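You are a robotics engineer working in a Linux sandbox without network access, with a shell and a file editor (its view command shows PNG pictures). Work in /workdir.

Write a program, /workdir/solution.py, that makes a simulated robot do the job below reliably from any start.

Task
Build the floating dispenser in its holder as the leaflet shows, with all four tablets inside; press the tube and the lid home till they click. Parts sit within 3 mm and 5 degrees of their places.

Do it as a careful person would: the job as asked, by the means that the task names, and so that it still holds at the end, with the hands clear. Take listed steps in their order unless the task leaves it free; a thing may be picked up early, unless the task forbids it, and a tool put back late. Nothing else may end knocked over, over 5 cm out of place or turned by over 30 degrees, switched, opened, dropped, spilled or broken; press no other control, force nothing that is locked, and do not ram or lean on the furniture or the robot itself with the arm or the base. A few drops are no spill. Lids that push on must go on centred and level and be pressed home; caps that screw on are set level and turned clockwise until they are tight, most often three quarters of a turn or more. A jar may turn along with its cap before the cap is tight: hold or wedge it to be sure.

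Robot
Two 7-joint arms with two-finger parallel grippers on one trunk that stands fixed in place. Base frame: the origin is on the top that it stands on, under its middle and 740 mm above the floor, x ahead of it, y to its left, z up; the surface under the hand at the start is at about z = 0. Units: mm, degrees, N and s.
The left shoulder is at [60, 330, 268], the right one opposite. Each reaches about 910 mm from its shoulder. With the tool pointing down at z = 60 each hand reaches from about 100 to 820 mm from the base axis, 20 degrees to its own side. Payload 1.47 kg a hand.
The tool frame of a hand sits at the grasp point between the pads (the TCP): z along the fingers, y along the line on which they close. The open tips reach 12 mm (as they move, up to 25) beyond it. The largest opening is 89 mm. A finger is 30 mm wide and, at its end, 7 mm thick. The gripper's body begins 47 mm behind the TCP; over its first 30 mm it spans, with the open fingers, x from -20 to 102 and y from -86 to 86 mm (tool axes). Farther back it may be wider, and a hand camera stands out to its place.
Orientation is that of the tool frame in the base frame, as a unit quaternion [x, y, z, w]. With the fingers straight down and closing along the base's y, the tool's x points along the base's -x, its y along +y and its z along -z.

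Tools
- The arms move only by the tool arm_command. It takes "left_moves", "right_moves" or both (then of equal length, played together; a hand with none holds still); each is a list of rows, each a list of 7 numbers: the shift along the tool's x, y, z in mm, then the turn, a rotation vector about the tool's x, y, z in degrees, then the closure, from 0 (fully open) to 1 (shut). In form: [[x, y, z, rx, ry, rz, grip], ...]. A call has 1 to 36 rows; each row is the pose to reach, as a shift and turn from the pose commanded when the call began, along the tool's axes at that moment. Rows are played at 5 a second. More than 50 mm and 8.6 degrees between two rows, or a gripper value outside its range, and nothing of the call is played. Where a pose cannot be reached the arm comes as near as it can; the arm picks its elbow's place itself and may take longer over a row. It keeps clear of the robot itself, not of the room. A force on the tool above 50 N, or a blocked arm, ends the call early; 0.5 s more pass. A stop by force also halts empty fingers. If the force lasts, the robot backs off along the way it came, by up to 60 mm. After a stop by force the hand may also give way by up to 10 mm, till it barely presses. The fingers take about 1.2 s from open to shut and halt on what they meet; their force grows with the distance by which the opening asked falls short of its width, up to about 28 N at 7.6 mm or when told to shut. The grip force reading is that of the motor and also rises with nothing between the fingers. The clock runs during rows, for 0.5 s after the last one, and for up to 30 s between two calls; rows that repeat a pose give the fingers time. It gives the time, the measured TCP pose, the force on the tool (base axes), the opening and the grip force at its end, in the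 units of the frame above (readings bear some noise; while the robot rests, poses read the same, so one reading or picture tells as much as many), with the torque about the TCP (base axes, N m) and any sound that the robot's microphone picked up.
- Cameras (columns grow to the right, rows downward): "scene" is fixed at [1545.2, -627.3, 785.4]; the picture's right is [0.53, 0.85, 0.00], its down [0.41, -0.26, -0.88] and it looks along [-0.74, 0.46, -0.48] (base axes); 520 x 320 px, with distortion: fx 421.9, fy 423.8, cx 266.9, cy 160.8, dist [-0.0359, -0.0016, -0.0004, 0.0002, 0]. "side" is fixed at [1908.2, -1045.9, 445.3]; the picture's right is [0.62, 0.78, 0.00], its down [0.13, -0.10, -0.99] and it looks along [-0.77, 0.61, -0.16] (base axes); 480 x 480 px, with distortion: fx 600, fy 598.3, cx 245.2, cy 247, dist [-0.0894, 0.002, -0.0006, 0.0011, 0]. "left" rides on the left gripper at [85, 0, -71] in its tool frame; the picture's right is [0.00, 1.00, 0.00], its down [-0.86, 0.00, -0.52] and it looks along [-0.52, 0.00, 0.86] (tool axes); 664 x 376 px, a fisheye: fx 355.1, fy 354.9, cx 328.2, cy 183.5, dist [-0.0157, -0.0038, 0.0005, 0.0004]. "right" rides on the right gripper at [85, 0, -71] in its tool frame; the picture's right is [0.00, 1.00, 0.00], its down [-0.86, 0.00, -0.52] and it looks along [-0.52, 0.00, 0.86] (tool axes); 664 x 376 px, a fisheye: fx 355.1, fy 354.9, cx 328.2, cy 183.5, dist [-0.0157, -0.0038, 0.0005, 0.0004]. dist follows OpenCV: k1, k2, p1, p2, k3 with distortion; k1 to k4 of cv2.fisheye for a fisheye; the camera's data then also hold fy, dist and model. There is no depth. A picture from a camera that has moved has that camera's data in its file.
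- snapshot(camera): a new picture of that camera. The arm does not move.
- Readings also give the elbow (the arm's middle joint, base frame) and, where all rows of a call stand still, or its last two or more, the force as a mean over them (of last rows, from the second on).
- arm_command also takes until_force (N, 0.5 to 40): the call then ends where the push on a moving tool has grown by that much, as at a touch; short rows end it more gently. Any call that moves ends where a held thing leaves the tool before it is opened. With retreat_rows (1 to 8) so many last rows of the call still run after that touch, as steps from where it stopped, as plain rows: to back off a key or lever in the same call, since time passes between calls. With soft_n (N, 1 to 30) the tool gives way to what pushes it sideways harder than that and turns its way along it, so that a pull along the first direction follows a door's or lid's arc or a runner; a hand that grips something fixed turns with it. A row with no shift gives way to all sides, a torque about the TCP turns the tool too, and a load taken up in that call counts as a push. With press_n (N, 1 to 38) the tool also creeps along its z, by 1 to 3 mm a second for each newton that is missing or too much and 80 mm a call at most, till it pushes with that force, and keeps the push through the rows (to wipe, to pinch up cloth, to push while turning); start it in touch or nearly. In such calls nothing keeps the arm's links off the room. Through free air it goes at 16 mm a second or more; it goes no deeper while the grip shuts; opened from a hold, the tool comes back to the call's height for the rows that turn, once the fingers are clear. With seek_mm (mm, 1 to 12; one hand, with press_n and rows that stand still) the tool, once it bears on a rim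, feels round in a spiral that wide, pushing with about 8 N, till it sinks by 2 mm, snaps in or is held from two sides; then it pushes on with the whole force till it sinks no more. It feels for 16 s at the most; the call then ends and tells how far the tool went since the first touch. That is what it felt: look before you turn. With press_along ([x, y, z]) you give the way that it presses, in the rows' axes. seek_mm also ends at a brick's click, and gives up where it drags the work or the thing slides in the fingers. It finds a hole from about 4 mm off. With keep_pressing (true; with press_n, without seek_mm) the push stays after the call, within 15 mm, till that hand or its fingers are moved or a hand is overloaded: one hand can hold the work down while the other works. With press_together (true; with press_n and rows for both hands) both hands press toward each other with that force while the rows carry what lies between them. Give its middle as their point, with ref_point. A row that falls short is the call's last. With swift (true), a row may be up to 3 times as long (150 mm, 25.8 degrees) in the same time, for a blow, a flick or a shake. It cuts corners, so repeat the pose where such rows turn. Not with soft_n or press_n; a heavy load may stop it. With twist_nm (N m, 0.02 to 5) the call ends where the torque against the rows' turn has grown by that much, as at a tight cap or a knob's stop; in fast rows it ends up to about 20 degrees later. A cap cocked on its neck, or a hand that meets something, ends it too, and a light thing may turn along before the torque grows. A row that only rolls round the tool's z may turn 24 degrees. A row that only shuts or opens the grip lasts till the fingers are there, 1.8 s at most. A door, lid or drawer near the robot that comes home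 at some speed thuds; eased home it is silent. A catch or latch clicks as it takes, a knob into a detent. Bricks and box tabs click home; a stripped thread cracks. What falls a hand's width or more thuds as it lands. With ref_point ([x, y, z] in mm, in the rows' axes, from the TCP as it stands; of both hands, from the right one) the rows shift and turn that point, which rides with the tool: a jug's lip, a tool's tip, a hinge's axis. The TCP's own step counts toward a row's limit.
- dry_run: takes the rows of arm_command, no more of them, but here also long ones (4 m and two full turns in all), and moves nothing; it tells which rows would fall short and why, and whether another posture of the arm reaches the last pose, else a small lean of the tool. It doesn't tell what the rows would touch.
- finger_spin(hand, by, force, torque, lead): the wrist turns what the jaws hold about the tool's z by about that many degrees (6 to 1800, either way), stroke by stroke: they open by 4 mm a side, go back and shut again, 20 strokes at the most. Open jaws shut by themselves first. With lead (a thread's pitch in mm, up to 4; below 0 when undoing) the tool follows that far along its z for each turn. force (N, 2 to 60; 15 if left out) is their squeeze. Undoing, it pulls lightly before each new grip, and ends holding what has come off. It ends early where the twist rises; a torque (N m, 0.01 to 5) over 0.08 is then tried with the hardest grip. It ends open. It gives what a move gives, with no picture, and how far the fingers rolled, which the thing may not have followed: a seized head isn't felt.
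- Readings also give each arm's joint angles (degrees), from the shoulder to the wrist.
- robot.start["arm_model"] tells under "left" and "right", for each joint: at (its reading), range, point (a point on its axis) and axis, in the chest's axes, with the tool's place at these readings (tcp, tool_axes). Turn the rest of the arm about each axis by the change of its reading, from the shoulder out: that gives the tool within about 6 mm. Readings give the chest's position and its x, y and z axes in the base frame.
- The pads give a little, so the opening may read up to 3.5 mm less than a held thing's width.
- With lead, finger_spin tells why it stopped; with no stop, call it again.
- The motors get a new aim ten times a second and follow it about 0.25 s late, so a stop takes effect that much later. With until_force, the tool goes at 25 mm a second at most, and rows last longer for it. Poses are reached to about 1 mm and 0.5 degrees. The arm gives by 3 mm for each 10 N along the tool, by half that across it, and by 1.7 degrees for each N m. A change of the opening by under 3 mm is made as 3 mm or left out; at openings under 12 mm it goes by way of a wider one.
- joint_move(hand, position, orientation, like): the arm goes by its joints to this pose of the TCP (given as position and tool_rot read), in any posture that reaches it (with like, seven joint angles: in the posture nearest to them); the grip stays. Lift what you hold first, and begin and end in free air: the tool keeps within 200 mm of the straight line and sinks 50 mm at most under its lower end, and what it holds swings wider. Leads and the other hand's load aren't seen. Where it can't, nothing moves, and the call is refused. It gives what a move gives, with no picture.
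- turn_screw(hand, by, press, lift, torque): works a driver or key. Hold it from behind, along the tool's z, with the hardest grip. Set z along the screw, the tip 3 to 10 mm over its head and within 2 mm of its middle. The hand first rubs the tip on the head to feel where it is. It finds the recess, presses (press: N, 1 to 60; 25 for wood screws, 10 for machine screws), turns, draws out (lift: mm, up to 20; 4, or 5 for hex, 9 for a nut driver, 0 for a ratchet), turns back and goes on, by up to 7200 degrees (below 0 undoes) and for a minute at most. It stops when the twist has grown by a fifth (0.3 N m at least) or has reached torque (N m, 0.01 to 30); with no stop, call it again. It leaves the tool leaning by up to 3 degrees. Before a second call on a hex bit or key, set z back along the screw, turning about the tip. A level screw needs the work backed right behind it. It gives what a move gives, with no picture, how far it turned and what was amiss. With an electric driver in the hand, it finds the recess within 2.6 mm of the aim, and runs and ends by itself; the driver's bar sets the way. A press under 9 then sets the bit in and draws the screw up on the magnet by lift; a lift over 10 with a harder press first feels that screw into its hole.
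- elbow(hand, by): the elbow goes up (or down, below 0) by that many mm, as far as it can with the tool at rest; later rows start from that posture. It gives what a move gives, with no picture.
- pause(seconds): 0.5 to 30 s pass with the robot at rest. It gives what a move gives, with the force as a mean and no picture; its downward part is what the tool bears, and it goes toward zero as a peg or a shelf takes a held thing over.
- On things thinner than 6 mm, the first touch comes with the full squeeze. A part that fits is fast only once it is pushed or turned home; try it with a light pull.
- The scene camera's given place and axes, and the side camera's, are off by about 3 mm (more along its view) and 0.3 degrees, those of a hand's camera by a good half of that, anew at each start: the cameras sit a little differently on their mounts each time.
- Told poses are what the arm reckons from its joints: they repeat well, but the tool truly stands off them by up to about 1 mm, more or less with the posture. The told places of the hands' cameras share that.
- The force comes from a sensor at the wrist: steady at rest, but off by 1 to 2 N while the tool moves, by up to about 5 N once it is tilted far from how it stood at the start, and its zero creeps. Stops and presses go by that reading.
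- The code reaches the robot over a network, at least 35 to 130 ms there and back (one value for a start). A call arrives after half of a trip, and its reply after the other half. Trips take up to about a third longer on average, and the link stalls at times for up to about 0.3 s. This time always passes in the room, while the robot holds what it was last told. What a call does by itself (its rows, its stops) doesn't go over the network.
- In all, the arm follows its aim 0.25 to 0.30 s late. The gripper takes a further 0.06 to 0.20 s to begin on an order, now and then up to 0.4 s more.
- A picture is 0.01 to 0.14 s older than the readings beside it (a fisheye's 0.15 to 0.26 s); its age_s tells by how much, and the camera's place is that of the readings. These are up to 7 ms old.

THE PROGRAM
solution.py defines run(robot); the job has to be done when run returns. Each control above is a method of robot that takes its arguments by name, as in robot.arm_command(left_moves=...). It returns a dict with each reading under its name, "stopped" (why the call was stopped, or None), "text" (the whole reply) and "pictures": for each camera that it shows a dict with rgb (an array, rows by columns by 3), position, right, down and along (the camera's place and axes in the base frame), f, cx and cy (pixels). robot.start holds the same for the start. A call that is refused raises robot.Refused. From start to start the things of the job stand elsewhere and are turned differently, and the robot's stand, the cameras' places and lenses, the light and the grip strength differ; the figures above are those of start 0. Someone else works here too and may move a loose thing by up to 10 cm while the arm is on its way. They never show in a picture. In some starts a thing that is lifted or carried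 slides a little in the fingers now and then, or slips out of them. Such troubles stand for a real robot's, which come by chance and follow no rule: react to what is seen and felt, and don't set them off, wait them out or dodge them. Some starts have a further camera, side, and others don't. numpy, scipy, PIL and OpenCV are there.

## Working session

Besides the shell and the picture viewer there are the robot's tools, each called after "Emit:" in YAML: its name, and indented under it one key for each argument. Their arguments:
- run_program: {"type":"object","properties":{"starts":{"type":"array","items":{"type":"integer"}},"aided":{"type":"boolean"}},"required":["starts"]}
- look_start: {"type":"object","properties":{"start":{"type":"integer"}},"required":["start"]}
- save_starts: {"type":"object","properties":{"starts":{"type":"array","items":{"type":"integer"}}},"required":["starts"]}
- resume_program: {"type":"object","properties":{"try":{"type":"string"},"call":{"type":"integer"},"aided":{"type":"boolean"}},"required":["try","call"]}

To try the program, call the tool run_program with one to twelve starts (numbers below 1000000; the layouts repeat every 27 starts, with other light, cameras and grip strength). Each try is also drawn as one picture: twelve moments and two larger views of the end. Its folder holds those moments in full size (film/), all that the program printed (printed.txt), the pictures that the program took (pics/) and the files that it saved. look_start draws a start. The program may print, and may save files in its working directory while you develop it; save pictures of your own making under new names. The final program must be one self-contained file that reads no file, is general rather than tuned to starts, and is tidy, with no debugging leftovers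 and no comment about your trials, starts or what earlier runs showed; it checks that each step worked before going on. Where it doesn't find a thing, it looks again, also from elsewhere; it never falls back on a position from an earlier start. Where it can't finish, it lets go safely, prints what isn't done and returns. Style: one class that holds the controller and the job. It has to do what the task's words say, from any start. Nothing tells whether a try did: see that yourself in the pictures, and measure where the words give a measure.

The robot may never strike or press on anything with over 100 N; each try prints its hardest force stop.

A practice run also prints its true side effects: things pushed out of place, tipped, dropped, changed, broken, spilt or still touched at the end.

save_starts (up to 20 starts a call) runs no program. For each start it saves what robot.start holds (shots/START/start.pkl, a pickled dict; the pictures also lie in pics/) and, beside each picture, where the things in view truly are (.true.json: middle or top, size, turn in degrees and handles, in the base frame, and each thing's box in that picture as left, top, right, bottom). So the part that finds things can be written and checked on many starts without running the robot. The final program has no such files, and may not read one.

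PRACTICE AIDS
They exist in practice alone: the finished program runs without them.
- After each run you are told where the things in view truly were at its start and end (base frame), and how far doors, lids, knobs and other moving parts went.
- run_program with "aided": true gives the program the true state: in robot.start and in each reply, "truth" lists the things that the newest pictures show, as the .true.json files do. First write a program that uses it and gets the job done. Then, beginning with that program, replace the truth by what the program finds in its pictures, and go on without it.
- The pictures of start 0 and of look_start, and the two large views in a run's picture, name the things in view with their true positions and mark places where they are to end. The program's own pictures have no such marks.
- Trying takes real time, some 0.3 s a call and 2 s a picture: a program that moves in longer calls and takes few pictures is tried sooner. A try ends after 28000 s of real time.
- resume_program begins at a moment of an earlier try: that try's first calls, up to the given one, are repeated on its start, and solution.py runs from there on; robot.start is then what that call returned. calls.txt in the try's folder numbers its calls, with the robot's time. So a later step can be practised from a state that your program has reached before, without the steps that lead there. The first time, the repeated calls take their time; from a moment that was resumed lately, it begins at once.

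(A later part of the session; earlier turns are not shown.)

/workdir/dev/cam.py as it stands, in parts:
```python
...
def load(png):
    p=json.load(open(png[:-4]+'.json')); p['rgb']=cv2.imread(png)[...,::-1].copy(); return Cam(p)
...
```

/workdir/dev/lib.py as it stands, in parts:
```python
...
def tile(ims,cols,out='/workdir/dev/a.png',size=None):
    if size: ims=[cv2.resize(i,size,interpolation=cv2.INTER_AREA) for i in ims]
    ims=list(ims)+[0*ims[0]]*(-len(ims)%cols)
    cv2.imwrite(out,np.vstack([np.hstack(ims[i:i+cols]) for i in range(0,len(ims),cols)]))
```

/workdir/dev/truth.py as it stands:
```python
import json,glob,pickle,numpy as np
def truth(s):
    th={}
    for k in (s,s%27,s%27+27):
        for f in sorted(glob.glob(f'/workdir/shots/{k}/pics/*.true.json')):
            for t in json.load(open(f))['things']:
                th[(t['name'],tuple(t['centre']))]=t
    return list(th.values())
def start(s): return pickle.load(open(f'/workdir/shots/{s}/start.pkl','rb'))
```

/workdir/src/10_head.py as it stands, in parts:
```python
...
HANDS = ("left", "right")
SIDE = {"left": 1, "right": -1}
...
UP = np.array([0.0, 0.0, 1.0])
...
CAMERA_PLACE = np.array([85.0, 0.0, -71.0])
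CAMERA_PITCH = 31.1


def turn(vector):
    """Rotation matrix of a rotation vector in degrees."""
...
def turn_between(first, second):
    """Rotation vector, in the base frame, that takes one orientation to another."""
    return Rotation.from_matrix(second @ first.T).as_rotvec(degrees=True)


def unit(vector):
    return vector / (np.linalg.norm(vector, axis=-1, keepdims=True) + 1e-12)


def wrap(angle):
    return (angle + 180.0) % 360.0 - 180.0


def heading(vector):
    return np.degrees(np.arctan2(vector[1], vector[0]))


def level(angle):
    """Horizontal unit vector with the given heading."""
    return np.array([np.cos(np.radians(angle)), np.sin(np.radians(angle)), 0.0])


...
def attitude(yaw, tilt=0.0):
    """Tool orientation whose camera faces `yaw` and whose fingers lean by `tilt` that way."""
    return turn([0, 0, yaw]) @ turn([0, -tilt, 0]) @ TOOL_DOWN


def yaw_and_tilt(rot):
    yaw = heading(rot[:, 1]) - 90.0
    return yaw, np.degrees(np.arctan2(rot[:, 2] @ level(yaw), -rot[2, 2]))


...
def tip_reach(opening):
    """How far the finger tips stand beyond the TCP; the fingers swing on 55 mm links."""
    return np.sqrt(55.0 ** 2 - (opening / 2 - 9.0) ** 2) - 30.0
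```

```bash
cd /workdir; cat dev/sheet.py dev/lst.py; ls shots/0 shots/0/pics; python -c "
import json;print(json.dumps(json.load(open('shots/0/pics/000_scene.true.json')))[:1500])"; ls runs/011_start1; head -c 1500 runs/011_start1/printed.txt
```

```text
import sys,cv2,numpy as np
def sheet(files,out,cols=3,scale=1.0):
    ims=[cv2.imread(f) for f in files]
    h=max(i.shape[0] for i in ims); w=max(i.shape[1] for i in ims)
    rows=(len(ims)+cols-1)//cols
    S=np.zeros((rows*h,cols*w,3),np.uint8)
    for k,(i,f) in enumerate(zip(ims,files)):
        i=i.copy(); cv2.putText(i,'/'.join(f.split('/')[-3::2]),(3,14),0,0.45,(0,255,255),1)
        S[k//cols*h:k//cols*h+i.shape[0],k%cols*w:k%cols*w+i.shape[1]]=i
    if scale!=1: S=cv2.resize(S,None,fx=scale,fy=scale,interpolation=cv2.INTER_AREA if scale<1 else cv2.INTER_CUBIC)
    cv2.imwrite(out,S)
if __name__=='__main__':
    sheet(sys.argv[4:],sys.argv[1],int(sys.argv[2]),float(sys.argv[3]))
import json,glob,pickle
for s in range(40):
    th={}
    for f in sorted(glob.glob(f'shots/{s}/pics/*.true.json')):
        for t in json.load(open(f))['things']:
            th[(t['name'],tuple(t['centre']))]=t
    st=pickle.load(open(f'shots/{s}/start.pkl','rb'))
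    print('==',s,list(st['pictures']),st['left_position'],st['right_position'],st['chest position'], st['pictures']['scene']['position'])
    if s<28:
      for k in sorted(th):
        t=th[k]; print('   ',t['name'],t['centre'],t['size'],t['yaw'],t['tilt'],t['foot_top_z'], {a:b for a,b in t.items() if a not in('name','centre','size','yaw','tilt','foot_top_z','box')} or '')
shots/0:
pics
start.pkl

shots/0/pics:
000_left.json
000_left.png
000_left.true.json
000_right.json
000_right.png
000_right.true.json
000_scene.json
000_scene.png
000_scene.true.json
000_side.json
000_side.png
000_side.true.json
{"time_s": 0.0, "things": [{"name": "flow sleeve", "centre": [680.0, -201.0, 29.0], "size": [52.0, 52.0, 58.0], "yaw": -107.0, "tilt": 0, "foot_top_z": [0.0, 58.0], "box": [226, 217, 245, 244]}, {"name": "ballast weight", "centre": [333.0, -98.0, 7.0], "size": [34.0, 34.0, 13.0], "yaw": -118.0, "tilt": 0, "foot_top_z": [0.0, 13.0], "box": [211, 171, 220, 178]}, {"name": "biofilm tablet", "centre": [618.0, 93.0, 8.0], "size": [36.0, 36.0, 16.0], "yaw": 31.0, "tilt": 0, "foot_top_z": [0.0, 16.0], "box": [300, 191, 312, 201]}, {"name": "biofilm tablet", "centre": [737.0, -1.0, 8.0], "size": [36.0, 36.0, 16.0], "yaw": -122.0, "tilt": 0, "foot_top_z": [0.0, 16.0], "box": [298, 218, 310, 229]}, {"name": "biofilm tablet", "centre": [437.0, -14.0, 8.0], "size": [36.0, 36.0, 16.0], "yaw": 80.0, "tilt": 0, "foot_top_z": [0.0, 16.0], "box": [246, 176, 256, 185]}, {"name": "biofilm tablet", "centre": [673.0, 22.0, 8.0], "size": [36.0, 36.0, 16.0], "yaw": -109.0, "tilt": 0, "foot_top_z": [0.0, 16.0], "box": [292, 206, 304, 216]}, {"name": "float", "centre": [327.0, 191.0, 19.0], "size": [137.0, 137.0, 38.0], "yaw": 103.0, "tilt": 0, "foot_top_z": [0.0, 38.0], "box": [264, 144, 300, 162]},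 {"name": "tablet tube", "centre": [497.0, -150.0, 27.0], "size": [56.0, 56.0, 125.0], "yaw": -79.0, "tilt": 85, "foot_top_z": [-6.0, 61.0], "box": [204, 181, 242, 210]}, {"name": "dispenser lid", "centre": [686.0, -118.0, 9.0], "size": [53.0, 53.0, 17.0], "yaw": -25.0, "tilt": 0, "foot_top_z": [0.0, 17.0
calls.txt
film
film.png
pics
printed.txt
solution.py
   fine 2 [ 0.  -0.2 -0.4]
   fine 2 [-0.5 -0.5 -0. ]
grip t 14.5 p [218.8, 136.7, 60.2] F [0.1, 0.0, 0.8] w 52.1 gf 26.1 
lift t 16.4 p [217.2, 137.2, 150.0] F [0.1, 0.0, 0.1] w 52.1 gf 25.8 
   fine 2 [0.  0.2 0.4]
sleeve down t 25.1 p [330.7, -49.1, 72.5] F [-0.4, 0.3, 1.3] w 52.1 gf 25.5 ["stopped in row 8 (left hand): the force on the tool changed by as much as was asked; the commanded pose now lies on the row's line, as far along as the tool got"]
open t 26.8 p [330.7, -49.1, 72.5] F [0.0, 0.2, 0.9] w 66.1 gf 0.0 
   fine 2 [0.  0.2 0.3]
   fine 0 [ 0.2 -0.1  0.1]
grip t 47.6 p [160.9, -50.7, 28.6] F [-0.3, -0.5, 0.3] w 33.4 gf 27.0 
lift t 49.7 p [161.0, -50.6, 149.7] F [-0.2, -0.4, -0.9] w 33.4 gf 27.4 
   fine 2 [-0.2 -0.6  0.1]
ballast down t 58.9 p [330.3, -49.9, 94.9] F [-0.3, -0.5, 1.0] w 33.4 gf 27.2 ["stopped in row 5 (right hand): the force on the tool changed by as much as was asked; the commanded pose now lies on the row's line, as far along as the tool got"]
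open t 61.8 p [329.7, -50.1, 96.3] F [0.0, 0.1, 0.0] w 42.6 gf 0.1 
   fine 2 [0.1 0.2 0.4]
tube grip t 82.7 p [434.3, -143.3, 36.4] F [-0.2, -0.9, 0.2] w 44.5 gf 26.2 
 t 88.1 p [434.3, -163.5, 175.7] F [-0.5, 0.4, -1.7] w 44.5 gf 26.4 
[58.3, -13.9, -50.1, 142.9, 40.5, 48.2, 69.6]
tube stand t 92.1 p [434.6, -163.5, 107.0] F [-0.7, 0.3, -0.3] w 44.5 gf 26.8 ["stopped in row 16 (right hand): the force on the tool changed by as much as was asked; the commanded pose now lies on the row's line, as far alo
```

```bash
cd /workdir; python - <<'E'
exec(open('dev/lib.py').read())
ims=[cv2.imread(f'shots/{s}/pics/000_scene.png') for s in range(0,12)]
print([i.shape for i in ims])
tile(ims,3,size=(520,320))
E
```

```text
[(320, 520, 3), (320, 520, 3), (320, 520, 3), (320, 520, 3), (320, 520, 3), (320, 520, 3), (320, 520, 3), (320, 520, 3), (320, 520, 3), (320, 520, 3), (320, 520, 3), (320, 520, 3)]
```

View /workdir/dev/a.png

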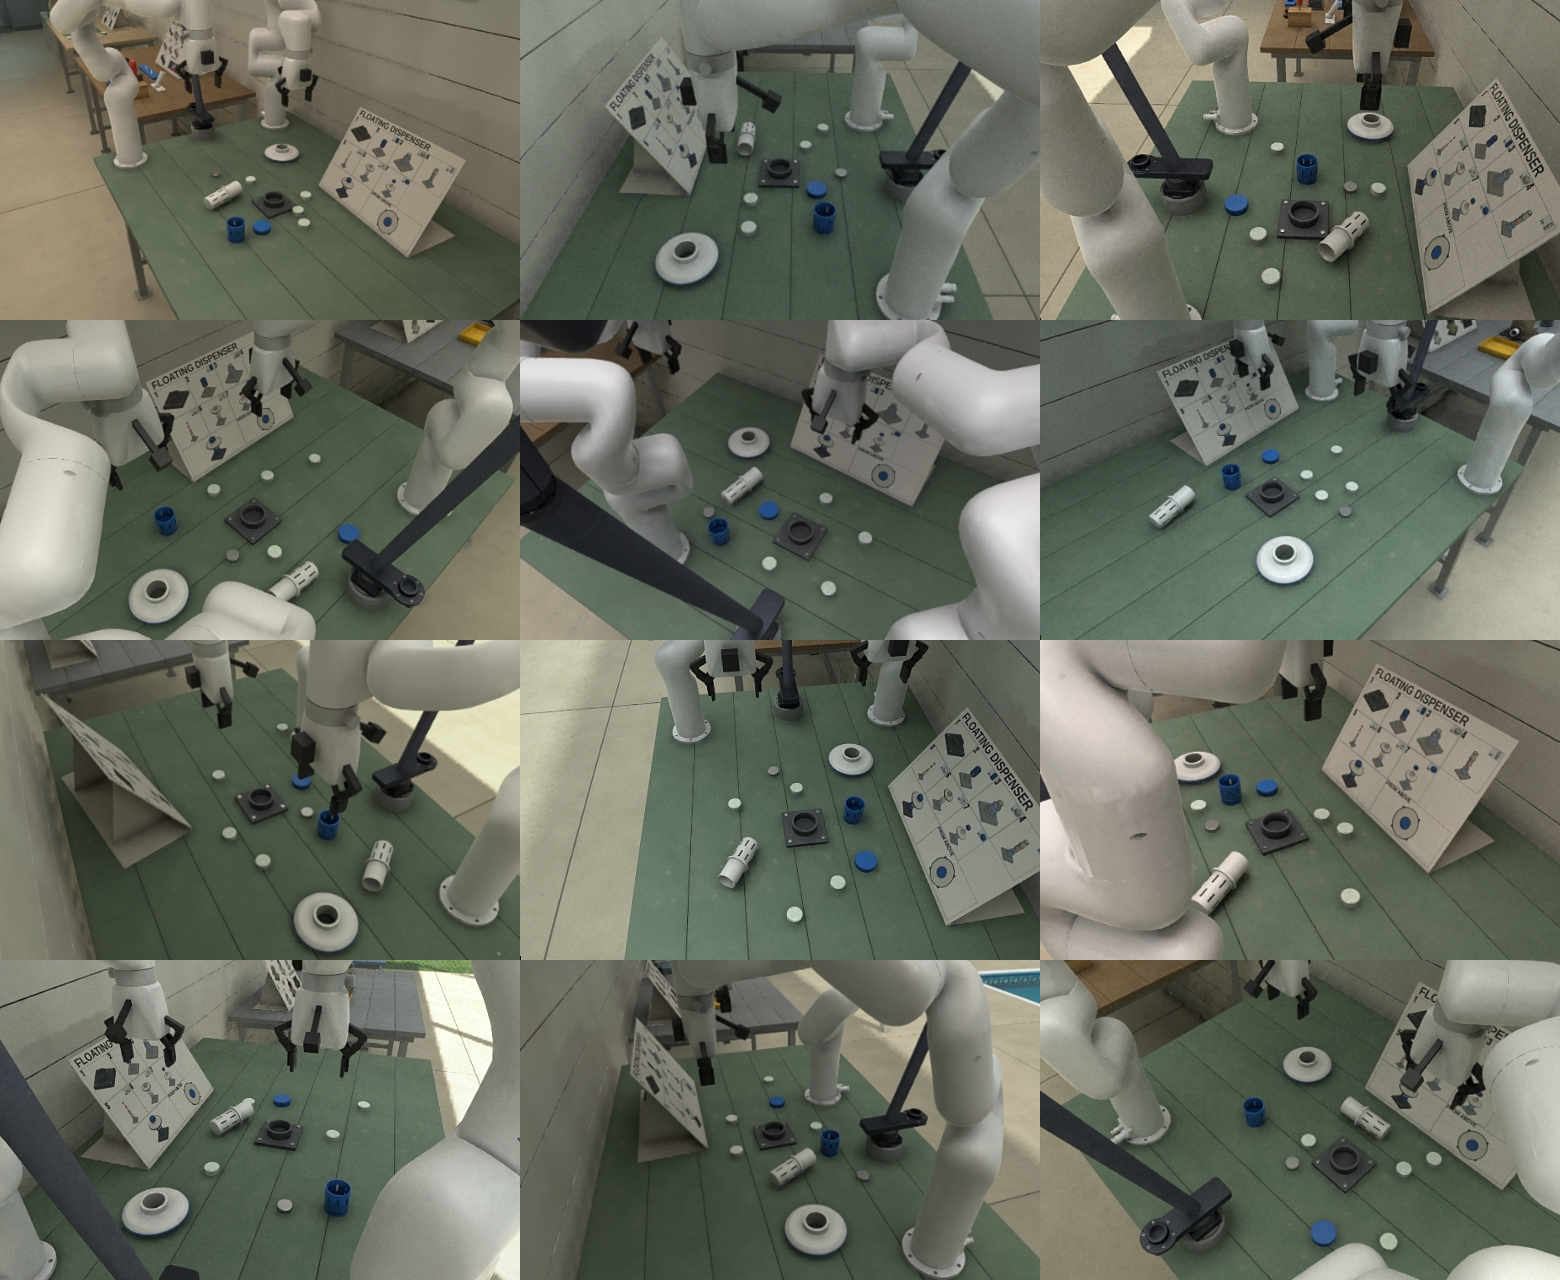

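```bash
cd /workdir; python - <<'E'
exec(open('dev/lib.py').read()); exec(open('dev/truth.py').read())
s=start(0); print([k for k in s])
for h in HANDS:
    m=s['arm_model'][h]
    for k in m: print(h,k,np.array(m[k]).round(2).tolist())
for i in range(27):
    s=start(i); print(i,s['left_position'],s['right_position'],s['left_joint angles'],s['right_joint angles'],s['left_tool_rot'],s['right_tool_rot'],s['chest position']) if i%3==0 else 0
E
```

```text
['stopped', 'text', 'clock', 'left_position', 'left_tool_rot', 'left_wrist_force', 'left_torque', 'left_gripper_width', 'left_grasp_force', 'left_joint angles', 'left_elbow', 'right_position', 'right_tool_rot', 'right_wrist_force', 'right_torque', 'right_gripper_width', 'right_grasp_force', 'right_joint angles', 'right_elbow', 'chest position', 'chest axes', 'pictures', 'arm_model']
left at [38.65, -16.12, -14.82, 127.01, -4.38, 68.66, -154.06]
left range [[-175.0, 175.0], [-116.0, 118.0], [-175.0, 175.0], [-3.0, 181.0], [-175.0, 175.0], [-95.0, 178.0], [-175.0, 175.0]]
left point [[60.0, 330.0, 0.0], [60.0, 330.0, 0.0], [-3.6, 380.8, 281.5], [42.9, 360.9, 295.6], [357.6, 214.1, 242.9], [357.6, 214.1, 242.9], [425.9, 180.8, 145.9]]
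left axis [[0.0, 0.0, -1.0], [0.62, 0.78, 0.0], [0.22, -0.17, -0.96], [0.41, 0.91, -0.07], [-0.84, 0.41, 0.36], [0.44, 0.9, 0.0], [0.0, -0.0, 1.0]]Traceback (most recent call last):
  File "<stdin>", line 5, in <module>
numpy._core._exceptions._UFuncOutputCastingError: Cannot cast ufunc 'multiply' output from dtype('float64') to dtype('bool') with casting rule 'same_kind'
```

```bash
cd /workdir; python - <<'E'
exec(open('dev/lib.py').read()); exec(open('dev/truth.py').read())
s=start(0)
for h in HANDS:
    m=s['arm_model'][h]
    for k in m:
        if h=='right' or k not in('at','range','point','axis'): print(h,k,m[k])
for i in range(27):
    s=start(i); print(i,s['left_position'],s['right_position'],s['left_joint angles'],s['right_joint angles'],s['left_tool_rot'],s['right_tool_rot'],s['chest position']) if i%3==0 else 0
E
```

```text
left slides [False, False, False, False, False, False, False]
left tcp [425.9, 180.8, -3.9]
left tool_axes [[-1.0, 0.0007, 0.0], [0.0007, 1.0, 0.0001], [0.0, 0.0001, -1.0]]
right at [59.12, -24.0, -20.93, 117.9, -8.39, 84.77, -139.38]
right range [[-175.0, 175.0], [-116.0, 118.0], [-175.0, 175.0], [-3.0, 181.0], [-175.0, 175.0], [-95.0, 178.0], [-175.0, 175.0]]
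right point [[60.0, -330.0, 0.0], [60.0, -330.0, 0.0], [-1.2, -432.3, 267.7], [37.9, -403.5, 287.6], [309.4, -185.3, 332.6], [309.4, -185.3, 332.6], [367.1, -135.9, 235.6]]
right axis [[0.0, 0.0, 1.0], [-0.8582, 0.5133, 0.0], [-0.2088, -0.3491, 0.9135], [-0.6342, 0.7594, 0.1453], [0.7556, 0.6485, -0.0917], [-0.6513, 0.7588, -0.0001], [-0.0004, -0.0004, -1.0]]
right slides [False, False, False, False, False, False, False]
right tcp [367.0, -135.9, 85.8]
right tool_axes [[-1.0, -0.0002, 0.0004], [-0.0002, 1.0, -0.0004], [-0.0004, -0.0004, -1.0]]
0 [426.0, 180.7, 264.3] [366.8, -136.0, 353.6] [38.6, -16.1, -14.8, 127.0, -4.4, 68.7, -154.1] [59.1, -24.0, -20.9, 117.9, -8.4, 84.8, -139.4] [0.001, 1.0, 0.0, 0.0] [0.0, 1.0, 0.0, 0.0] [-0.1, 0.0, 268.0]
3 [357.0, 294.3, 357.0] [385.6, -70.0, 296.7] [69.5, -49.7, -37.0, 124.5, -27.6, 97.8, -140.5] [39.5, -12.1, -0.8, 118.5, -0.1, 73.6, -141.2] [0.0, 1.0, 0.0, 0.0] [0.001, 1.0, 0.001, 0.0] [0.0, 0.1, 268.0]
6 [363.2, 147.2, 324.6] [401.2, -231.2, 270.3] [61.4, -26.9, -23.8, 124.2, -10.7, 81.0, -138.2] [76.3, -38.6, -47.3, 131.5, -28.0, 78.2, -137.9] [-0.002, 1.0, 0.002, -0.001] [0.0, 1.0, 0.0, 0.001] [-0.1, -0.0, 268.0]
9 [409.9, 214.3, 280.5] [444.2, -129.9, 283.8] [23.8, -21.3, -4.7, 129.3, -1.8, 71.9, -160.1] [53.9, -9.6, -24.5, 117.1, -4.2, 71.7, -149.0] [0.0, 1.0, 0.0, 0.0] [0.0, 1.0, 0.0, 0.0] [0.1, -0.0, 268.1]
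12 [438.7, 148.1, 287.9] [393.4, -244.0, 298.6] [40.1, -11.6, -13.1, 119.0, -2.7, 72.2, -151.9] [75.0, -41.3, -44.4, 128.8, -27.7, 84.0, -138.2] [-0.001, 1.0, 0.0, 0.0] [0.0, 1.0, 0.0, 0.001] [0.1, 0.1, 267.8]
15 [378.6, 99.0, 325.1] [543.4, -324.2, 265.0] [43.6, -16.8, -6.5, 118.1, -1.9, 78.6, -142.3] [101.0, -29.8, -85.5, 107.7, -30.6, 76.8, -156.1] [0.0, 1.0, -0.001, 0.0] [0.001, 1.0, -0.001, 0.001] [-0.1, -0.0, 268.1]
18 [379.5, 97.4, 316.9] [395.8, -240.2, 330.1] [49.0, -16.7, -11.2, 119.1, -3.3, 77.3, -140.9] [76.0, -39.7, -43.1, 123.2, -25.9, 88.2, -138.8] [-0.001, 1.0, 0.0, 0.0] [0.0, 1.0, 0.0, 0.0] [0.0, 0.1, 267.9]
21 [453.1, 270.5, 262.2] [417.6, -199.0, 258.9] [76.6, -30.9, -56.7, 125.4, -26.5, 74.6, -148.5] [80.2, -31.0, -50.4, 129.2, -24.4, 73.3, -138.4] [0.0, 1.0, 0.001, -0.001] [0.0, 1.0, 0.0, 0.0] [0.2, 0.2, 268.0]
24 [361.6, 150.3, 311.6] [434.5, -158.2, 249.5] [61.5, -27.8, -24.3, 126.9, -11.3, 79.0, -138.1] [83.4, -20.5, -52.6, 125.3, -17.4, 68.4, -140.9] [-0.001, 1.0, 0.0, 0.0] [-0.001, 1.0, 0.0, 0.0] [-0.1, 0.1, 268.0]
```

```bash
cd /workdir; cat > src/50_arms.py <<'E'
# ------------------------------------------------------------------------------------------
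# Arm postures and free space
# ------------------------------------------------------------------------------------------
def arm_chain(model, readings):
    """An arm's joints in the base frame."""
    chest, chest_axes = np.array(readings["chest position"], float), np.array(readings["chest axes"], float)
    axes = unit(np.array(model["axis"], float) @ chest_axes)
    cross = np.array([np.cross(np.eye(3), axis) for axis in axes])
    return SimpleNamespace(
        zero=np.array(model["at"], float), limits=np.array(model["range"], float), axes=axes, cross=cross,
        square=cross @ cross, points=np.array(model["point"], float) @ chest_axes + chest,
        tcp=np.array(model["tcp"], float) @ chest_axes + chest,
        rot=(np.array(model["tool_axes"], float) @ chest_axes).T)


def forward(chain, angles):
    """Tool position and orientation, and each joint's place and axis."""
    change = np.radians(angles - chain.zero)[:, None, None]
    turns = np.eye(3) + np.sin(change) * chain.cross + (1 - np.cos(change)) * chain.square
    rot, shift, points, axes = np.eye(3), np.zeros(3), np.empty((7, 3)), np.empty((7, 3))
    for index in range(7):
        points[index], axes[index] = rot @ chain.points[index] + shift, rot @ chain.axes[index]
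        rot = rot @ turns[index]
        shift = points[index] - rot @ chain.points[index]
    return rot @ chain.tcp + shift, rot @ chain.rot, points, axes


def follow(chain, angles, pos, rot, elbow_up=False):
    """The joint angles that the arm takes on moving to a pose, or None if it can't get there."""
    for _ in range(25 if elbow_up else 6):
        tcp, now, points, axes = forward(chain, angles)
        error = np.concatenate([(pos - tcp) / 300, np.radians(turn_between(now, rot))])
        jacobian = np.vstack([np.cross(axes, tcp - points).T / 300, axes.T])
        if elbow_up:
            error, jacobian = np.append(error, -np.radians(angles[2])), np.vstack([jacobian, np.eye(7)[2]])
        if np.linalg.norm(error) < 2e-3:
            inside = (angles > chain.limits[:, 0] + 5).all() and (angles < chain.limits[:, 1] - 5).all()
            return angles if inside and angles[3] > STRAIGHTEST_ELBOW else None
        step = np.degrees(jacobian.T @ np.linalg.solve(jacobian @ jacobian.T + 1e-5 * np.eye(len(error)), error))
        angles = angles + step / max(1.0, abs(step).max() / 25)
    return None


def polar(chain, hand, pos, rot):
    """A pose as azimuth about the shoulder, radius, height, wrist roll and tilt."""
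    offset, (yaw, tilt) = pos - chain.points[0], yaw_and_tilt(rot)
    azimuth = heading(offset)
    return np.array([azimuth, np.hypot(*offset[:2]), pos[2], SIDE[hand] * (yaw - azimuth) % 360, tilt])


def cartesian(chain, hand, place):
    azimuth, radius, height, roll, tilt = place
    pos = chain.points[0] * [1, 1, 0] + radius * level(azimuth) + height * UP
    return pos, attitude(azimuth + SIDE[hand] * roll, tilt)


def natural_posture(chain, hand, pos, rot):
    """Joint angles for a pose with the elbow up, or None."""
    azimuth, _, _, roll, _ = polar(chain, hand, pos, rot)
    return follow(chain, np.array([-SIDE[hand] * azimuth, 10, 0, 110, 0, 60, roll - 180.0]), pos, rot, True)


def sweep(chain, hand, corners):
    """Poses a row apart along a line through polar places."""
    poses = []
    for begin, end in zip(corners, corners[1:]):
        change = end - begin
        length = np.linalg.norm([np.radians(change[0]) * max(begin[1], end[1]), change[1], change[2]])
        rotation = np.hypot(change[0] + SIDE[hand] * change[3], change[4])
        count = int(np.ceil(max(length / ROW_SHIFT, rotation / ROW_TURN)))
        poses += [cartesian(chain, hand, begin + change * step / count) for step in range(1, count + 1)]
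    return poses


def hand_balls(opening):
    """The fingers and the rest of the hand as balls (x, y, z, radius) in the tool frame."""
    tip, half = tip_reach(opening), opening / 2
    fingers = [(x, side * (half + 3.5), tip - back, 4) for side in (-1, 1) for x in (-11, 0, 11) for back in (4, 14)]
    fingers += [(x, side * (half + 7), tip - back, 8) for side in (-1, 1) for x in (-8, 8) for back in (27, 42)]
    body = [(0, side * (half + 22), z, 20) for side in (-1, 1) for z in (-45, -68)]
    body += [(0, y, -88, 38) for y in (-25, 25)] + [(0, 0, -130, 48), (0, 0, -180, 52), (55, 0, -110, 20)]
    body += [(84, y, z, 21) for y in (-14, 14) for z in (-68, -85)]
    return np.array(fingers, float), np.array(body, float)


def arm_balls(chain, angles):
    """The upper arm, forearm and wrist as balls."""
    points = forward(chain, angles)[2]
    shares = np.linspace(0, 1, 6)[1:, None]
    upper, lower = points[1] + shares * (points[3] - points[1]), points[3] + shares * (points[5] - points[3])
    return np.column_stack([np.vstack([upper, lower, points[6]]), [70, 70, 70, 75, 85, 70, 60, 60, 60, 65, 55]])


def placed_balls(balls, pos, rot):
    return np.column_stack([balls[:, :3] @ rot.T + pos, balls[:, 3]])


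def drum(centre, axis, radius, height):
    """Distance function of a cylinder."""
    def distance(points):
        along = (points - centre) @ axis
        out = np.linalg.norm(points - centre - along[:, None] * axis, axis=1) - radius
        over = abs(along) - height / 2
        return np.hypot(np.maximum(out, 0), np.maximum(over, 0)) + np.minimum(np.maximum(out, over), 0)
    return distance


def block(faces):
    """Distance function of a convex solid given as (point, outward normal) of each face."""
    normals = np.array([normal for _, normal in faces])
    offsets = np.array([np.dot(point, normal) for point, normal in faces])
    return lambda points: (points @ normals.T - offsets).max(1)


def ball_cluster(balls):
    return lambda points: (np.linalg.norm(points[:, None] - balls[:, :3], axis=-1) - balls[:, 3]).min(1)


def clearance(balls, obstacles):
    return min([(distance(balls[:, :3]) - balls[:, 3]).min() for distance in obstacles], default=np.inf)


E
python - <<'E'
s=open('/workdir/src/10_head.py').read()
s=s.replace("CAMERA_PITCH = 31.1\n","CAMERA_PITCH = 31.1\nROW_SHIFT, ROW_TURN, MAX_ROWS = 42.0, 8.0, 36\nSTRAIGHTEST_ELBOW = 42.0\n")
open('/workdir/src/10_head.py','w').write(s)
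E
cat > dev/build.sh <<'E'
#!/bin/bash
# usage: build.sh [extra dev files appended]
cd /workdir; cat src/*.py "$@" > solution.py; python -c "import ast;ast.parse(open('/workdir/solution.py').read())"
E
chmod +x dev/build.sh
cat > dev/x_survey.py <<'E'
def run(robot):
    st=robot.start; ch={h:arm_chain(st['arm_model'][h],st) for h in HANDS}
    def pose(h): return np.array(st[h+'_position'],float),Rotation.from_quat(st[h+'_tool_rot']).as_matrix()
    def go(goals):
        nonlocal st
        rows={}
        for h,gs in goals.items():
            p,R=pose(h); a=polar(ch[h],h,p,R); a[3]=st[h+'_joint angles'][6]+180+wrap(a[3]-st[h+'_joint angles'][6]-180)
            cs=[a]
            for g in gs: cs.append(a*[1,1,0,1,1]+[0,0,max(g,a[2]),0,0] if np.isscalar(g) else polar(ch[h],h,*g))
            P=sweep(ch[h],h,cs); P+=[P[-1]]
            rows[h+'_moves']=[[*map(float,(q-p)@R),*map(float,turn_between(R,Q)@R),0.] for q,Q in P]
        n=max(map(len,rows.values()))
        st=robot.arm_command(**{k:v+[v[-1]]*(n-len(v)) for k,v in rows.items()})
        for h,gs in goals.items(): print(h,st['clock'],np.round(pose(h)[0]-gs[-1][0],1),st[h+'_joint angles'],np.round(natural_posture(ch[h],h,*gs[-1])),st['stopped'])
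    go({h:[340,(np.array([400,SIDE[h]*170,410.]),attitude(0))] for h in HANDS})
    for h in HANDS: robot.snapshot(camera=h)
    for h in HANDS:
        try:
            st=robot.elbow(hand=h,by=150); print('elbow',st['clock'],st[h+'_joint angles'],st[h+'_position'],[l for l in st['text'].split('\n') if not l.startswith(('clock','left','right','chest'))])
        except robot.Refused as e: print('refused',e)
    go({h:[(np.array([250,SIDE[h]*190,375.]),attitude(0,-31))] for h in HANDS})
    for h in HANDS: robot.snapshot(camera=h)
    robot.snapshot(camera='scene')
E
dev/build.sh dev/x_survey.py; python - <<'E'
exec(open('/workdir/dev/lib.py').read()); exec(open('/workdir/dev/truth.py').read())
s=start(0)
for h in HANDS:
    c=arm_chain(s['arm_model'][h],s)
    t=time.time()
    for p,R in (([400,SIDE[h]*170,410.],attitude(0)),([250,SIDE[h]*190,375.],attitude(0,-31)),([700,SIDE[h]*190,30.],attitude(90)),([790,SIDE[h]*190,30.],attitude(180,-35)),([220,SIDE[h]*330,30.],attitude(180,25))):
        print(natural_posture(c,h,np.array(p),R))
    print(time.time()-t)
E
```

```text
[  25.18  -17.64   -0.    104.98    0.     92.66 -154.81]
[  22.58  -22.91   -0.    115.23   12.73  116.13 -154.69]
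[ 12.32  49.62   0.    76.8   -0.    53.58 -77.66]
[  9.09  52.44  -0.    85.8  -36.81   8.79  44.01]
[ -0.03 -13.5   -0.   168.97  -0.01  49.53  -0.  ]
0.005932807922363281
[  25.2   -17.59    0.    104.95    0.     92.65 -154.82]
[  22.61  -22.86   -0.    115.2    12.73  116.12 -154.71]
[ 12.37  49.71   0.    76.66  -0.01  53.63 102.34]
[  9.15  52.5   -0.    85.73 -36.77   8.81  43.98]
[  0.05 -13.46   0.   168.94   0.02  49.52   0.01]
0.004683494567871094
```

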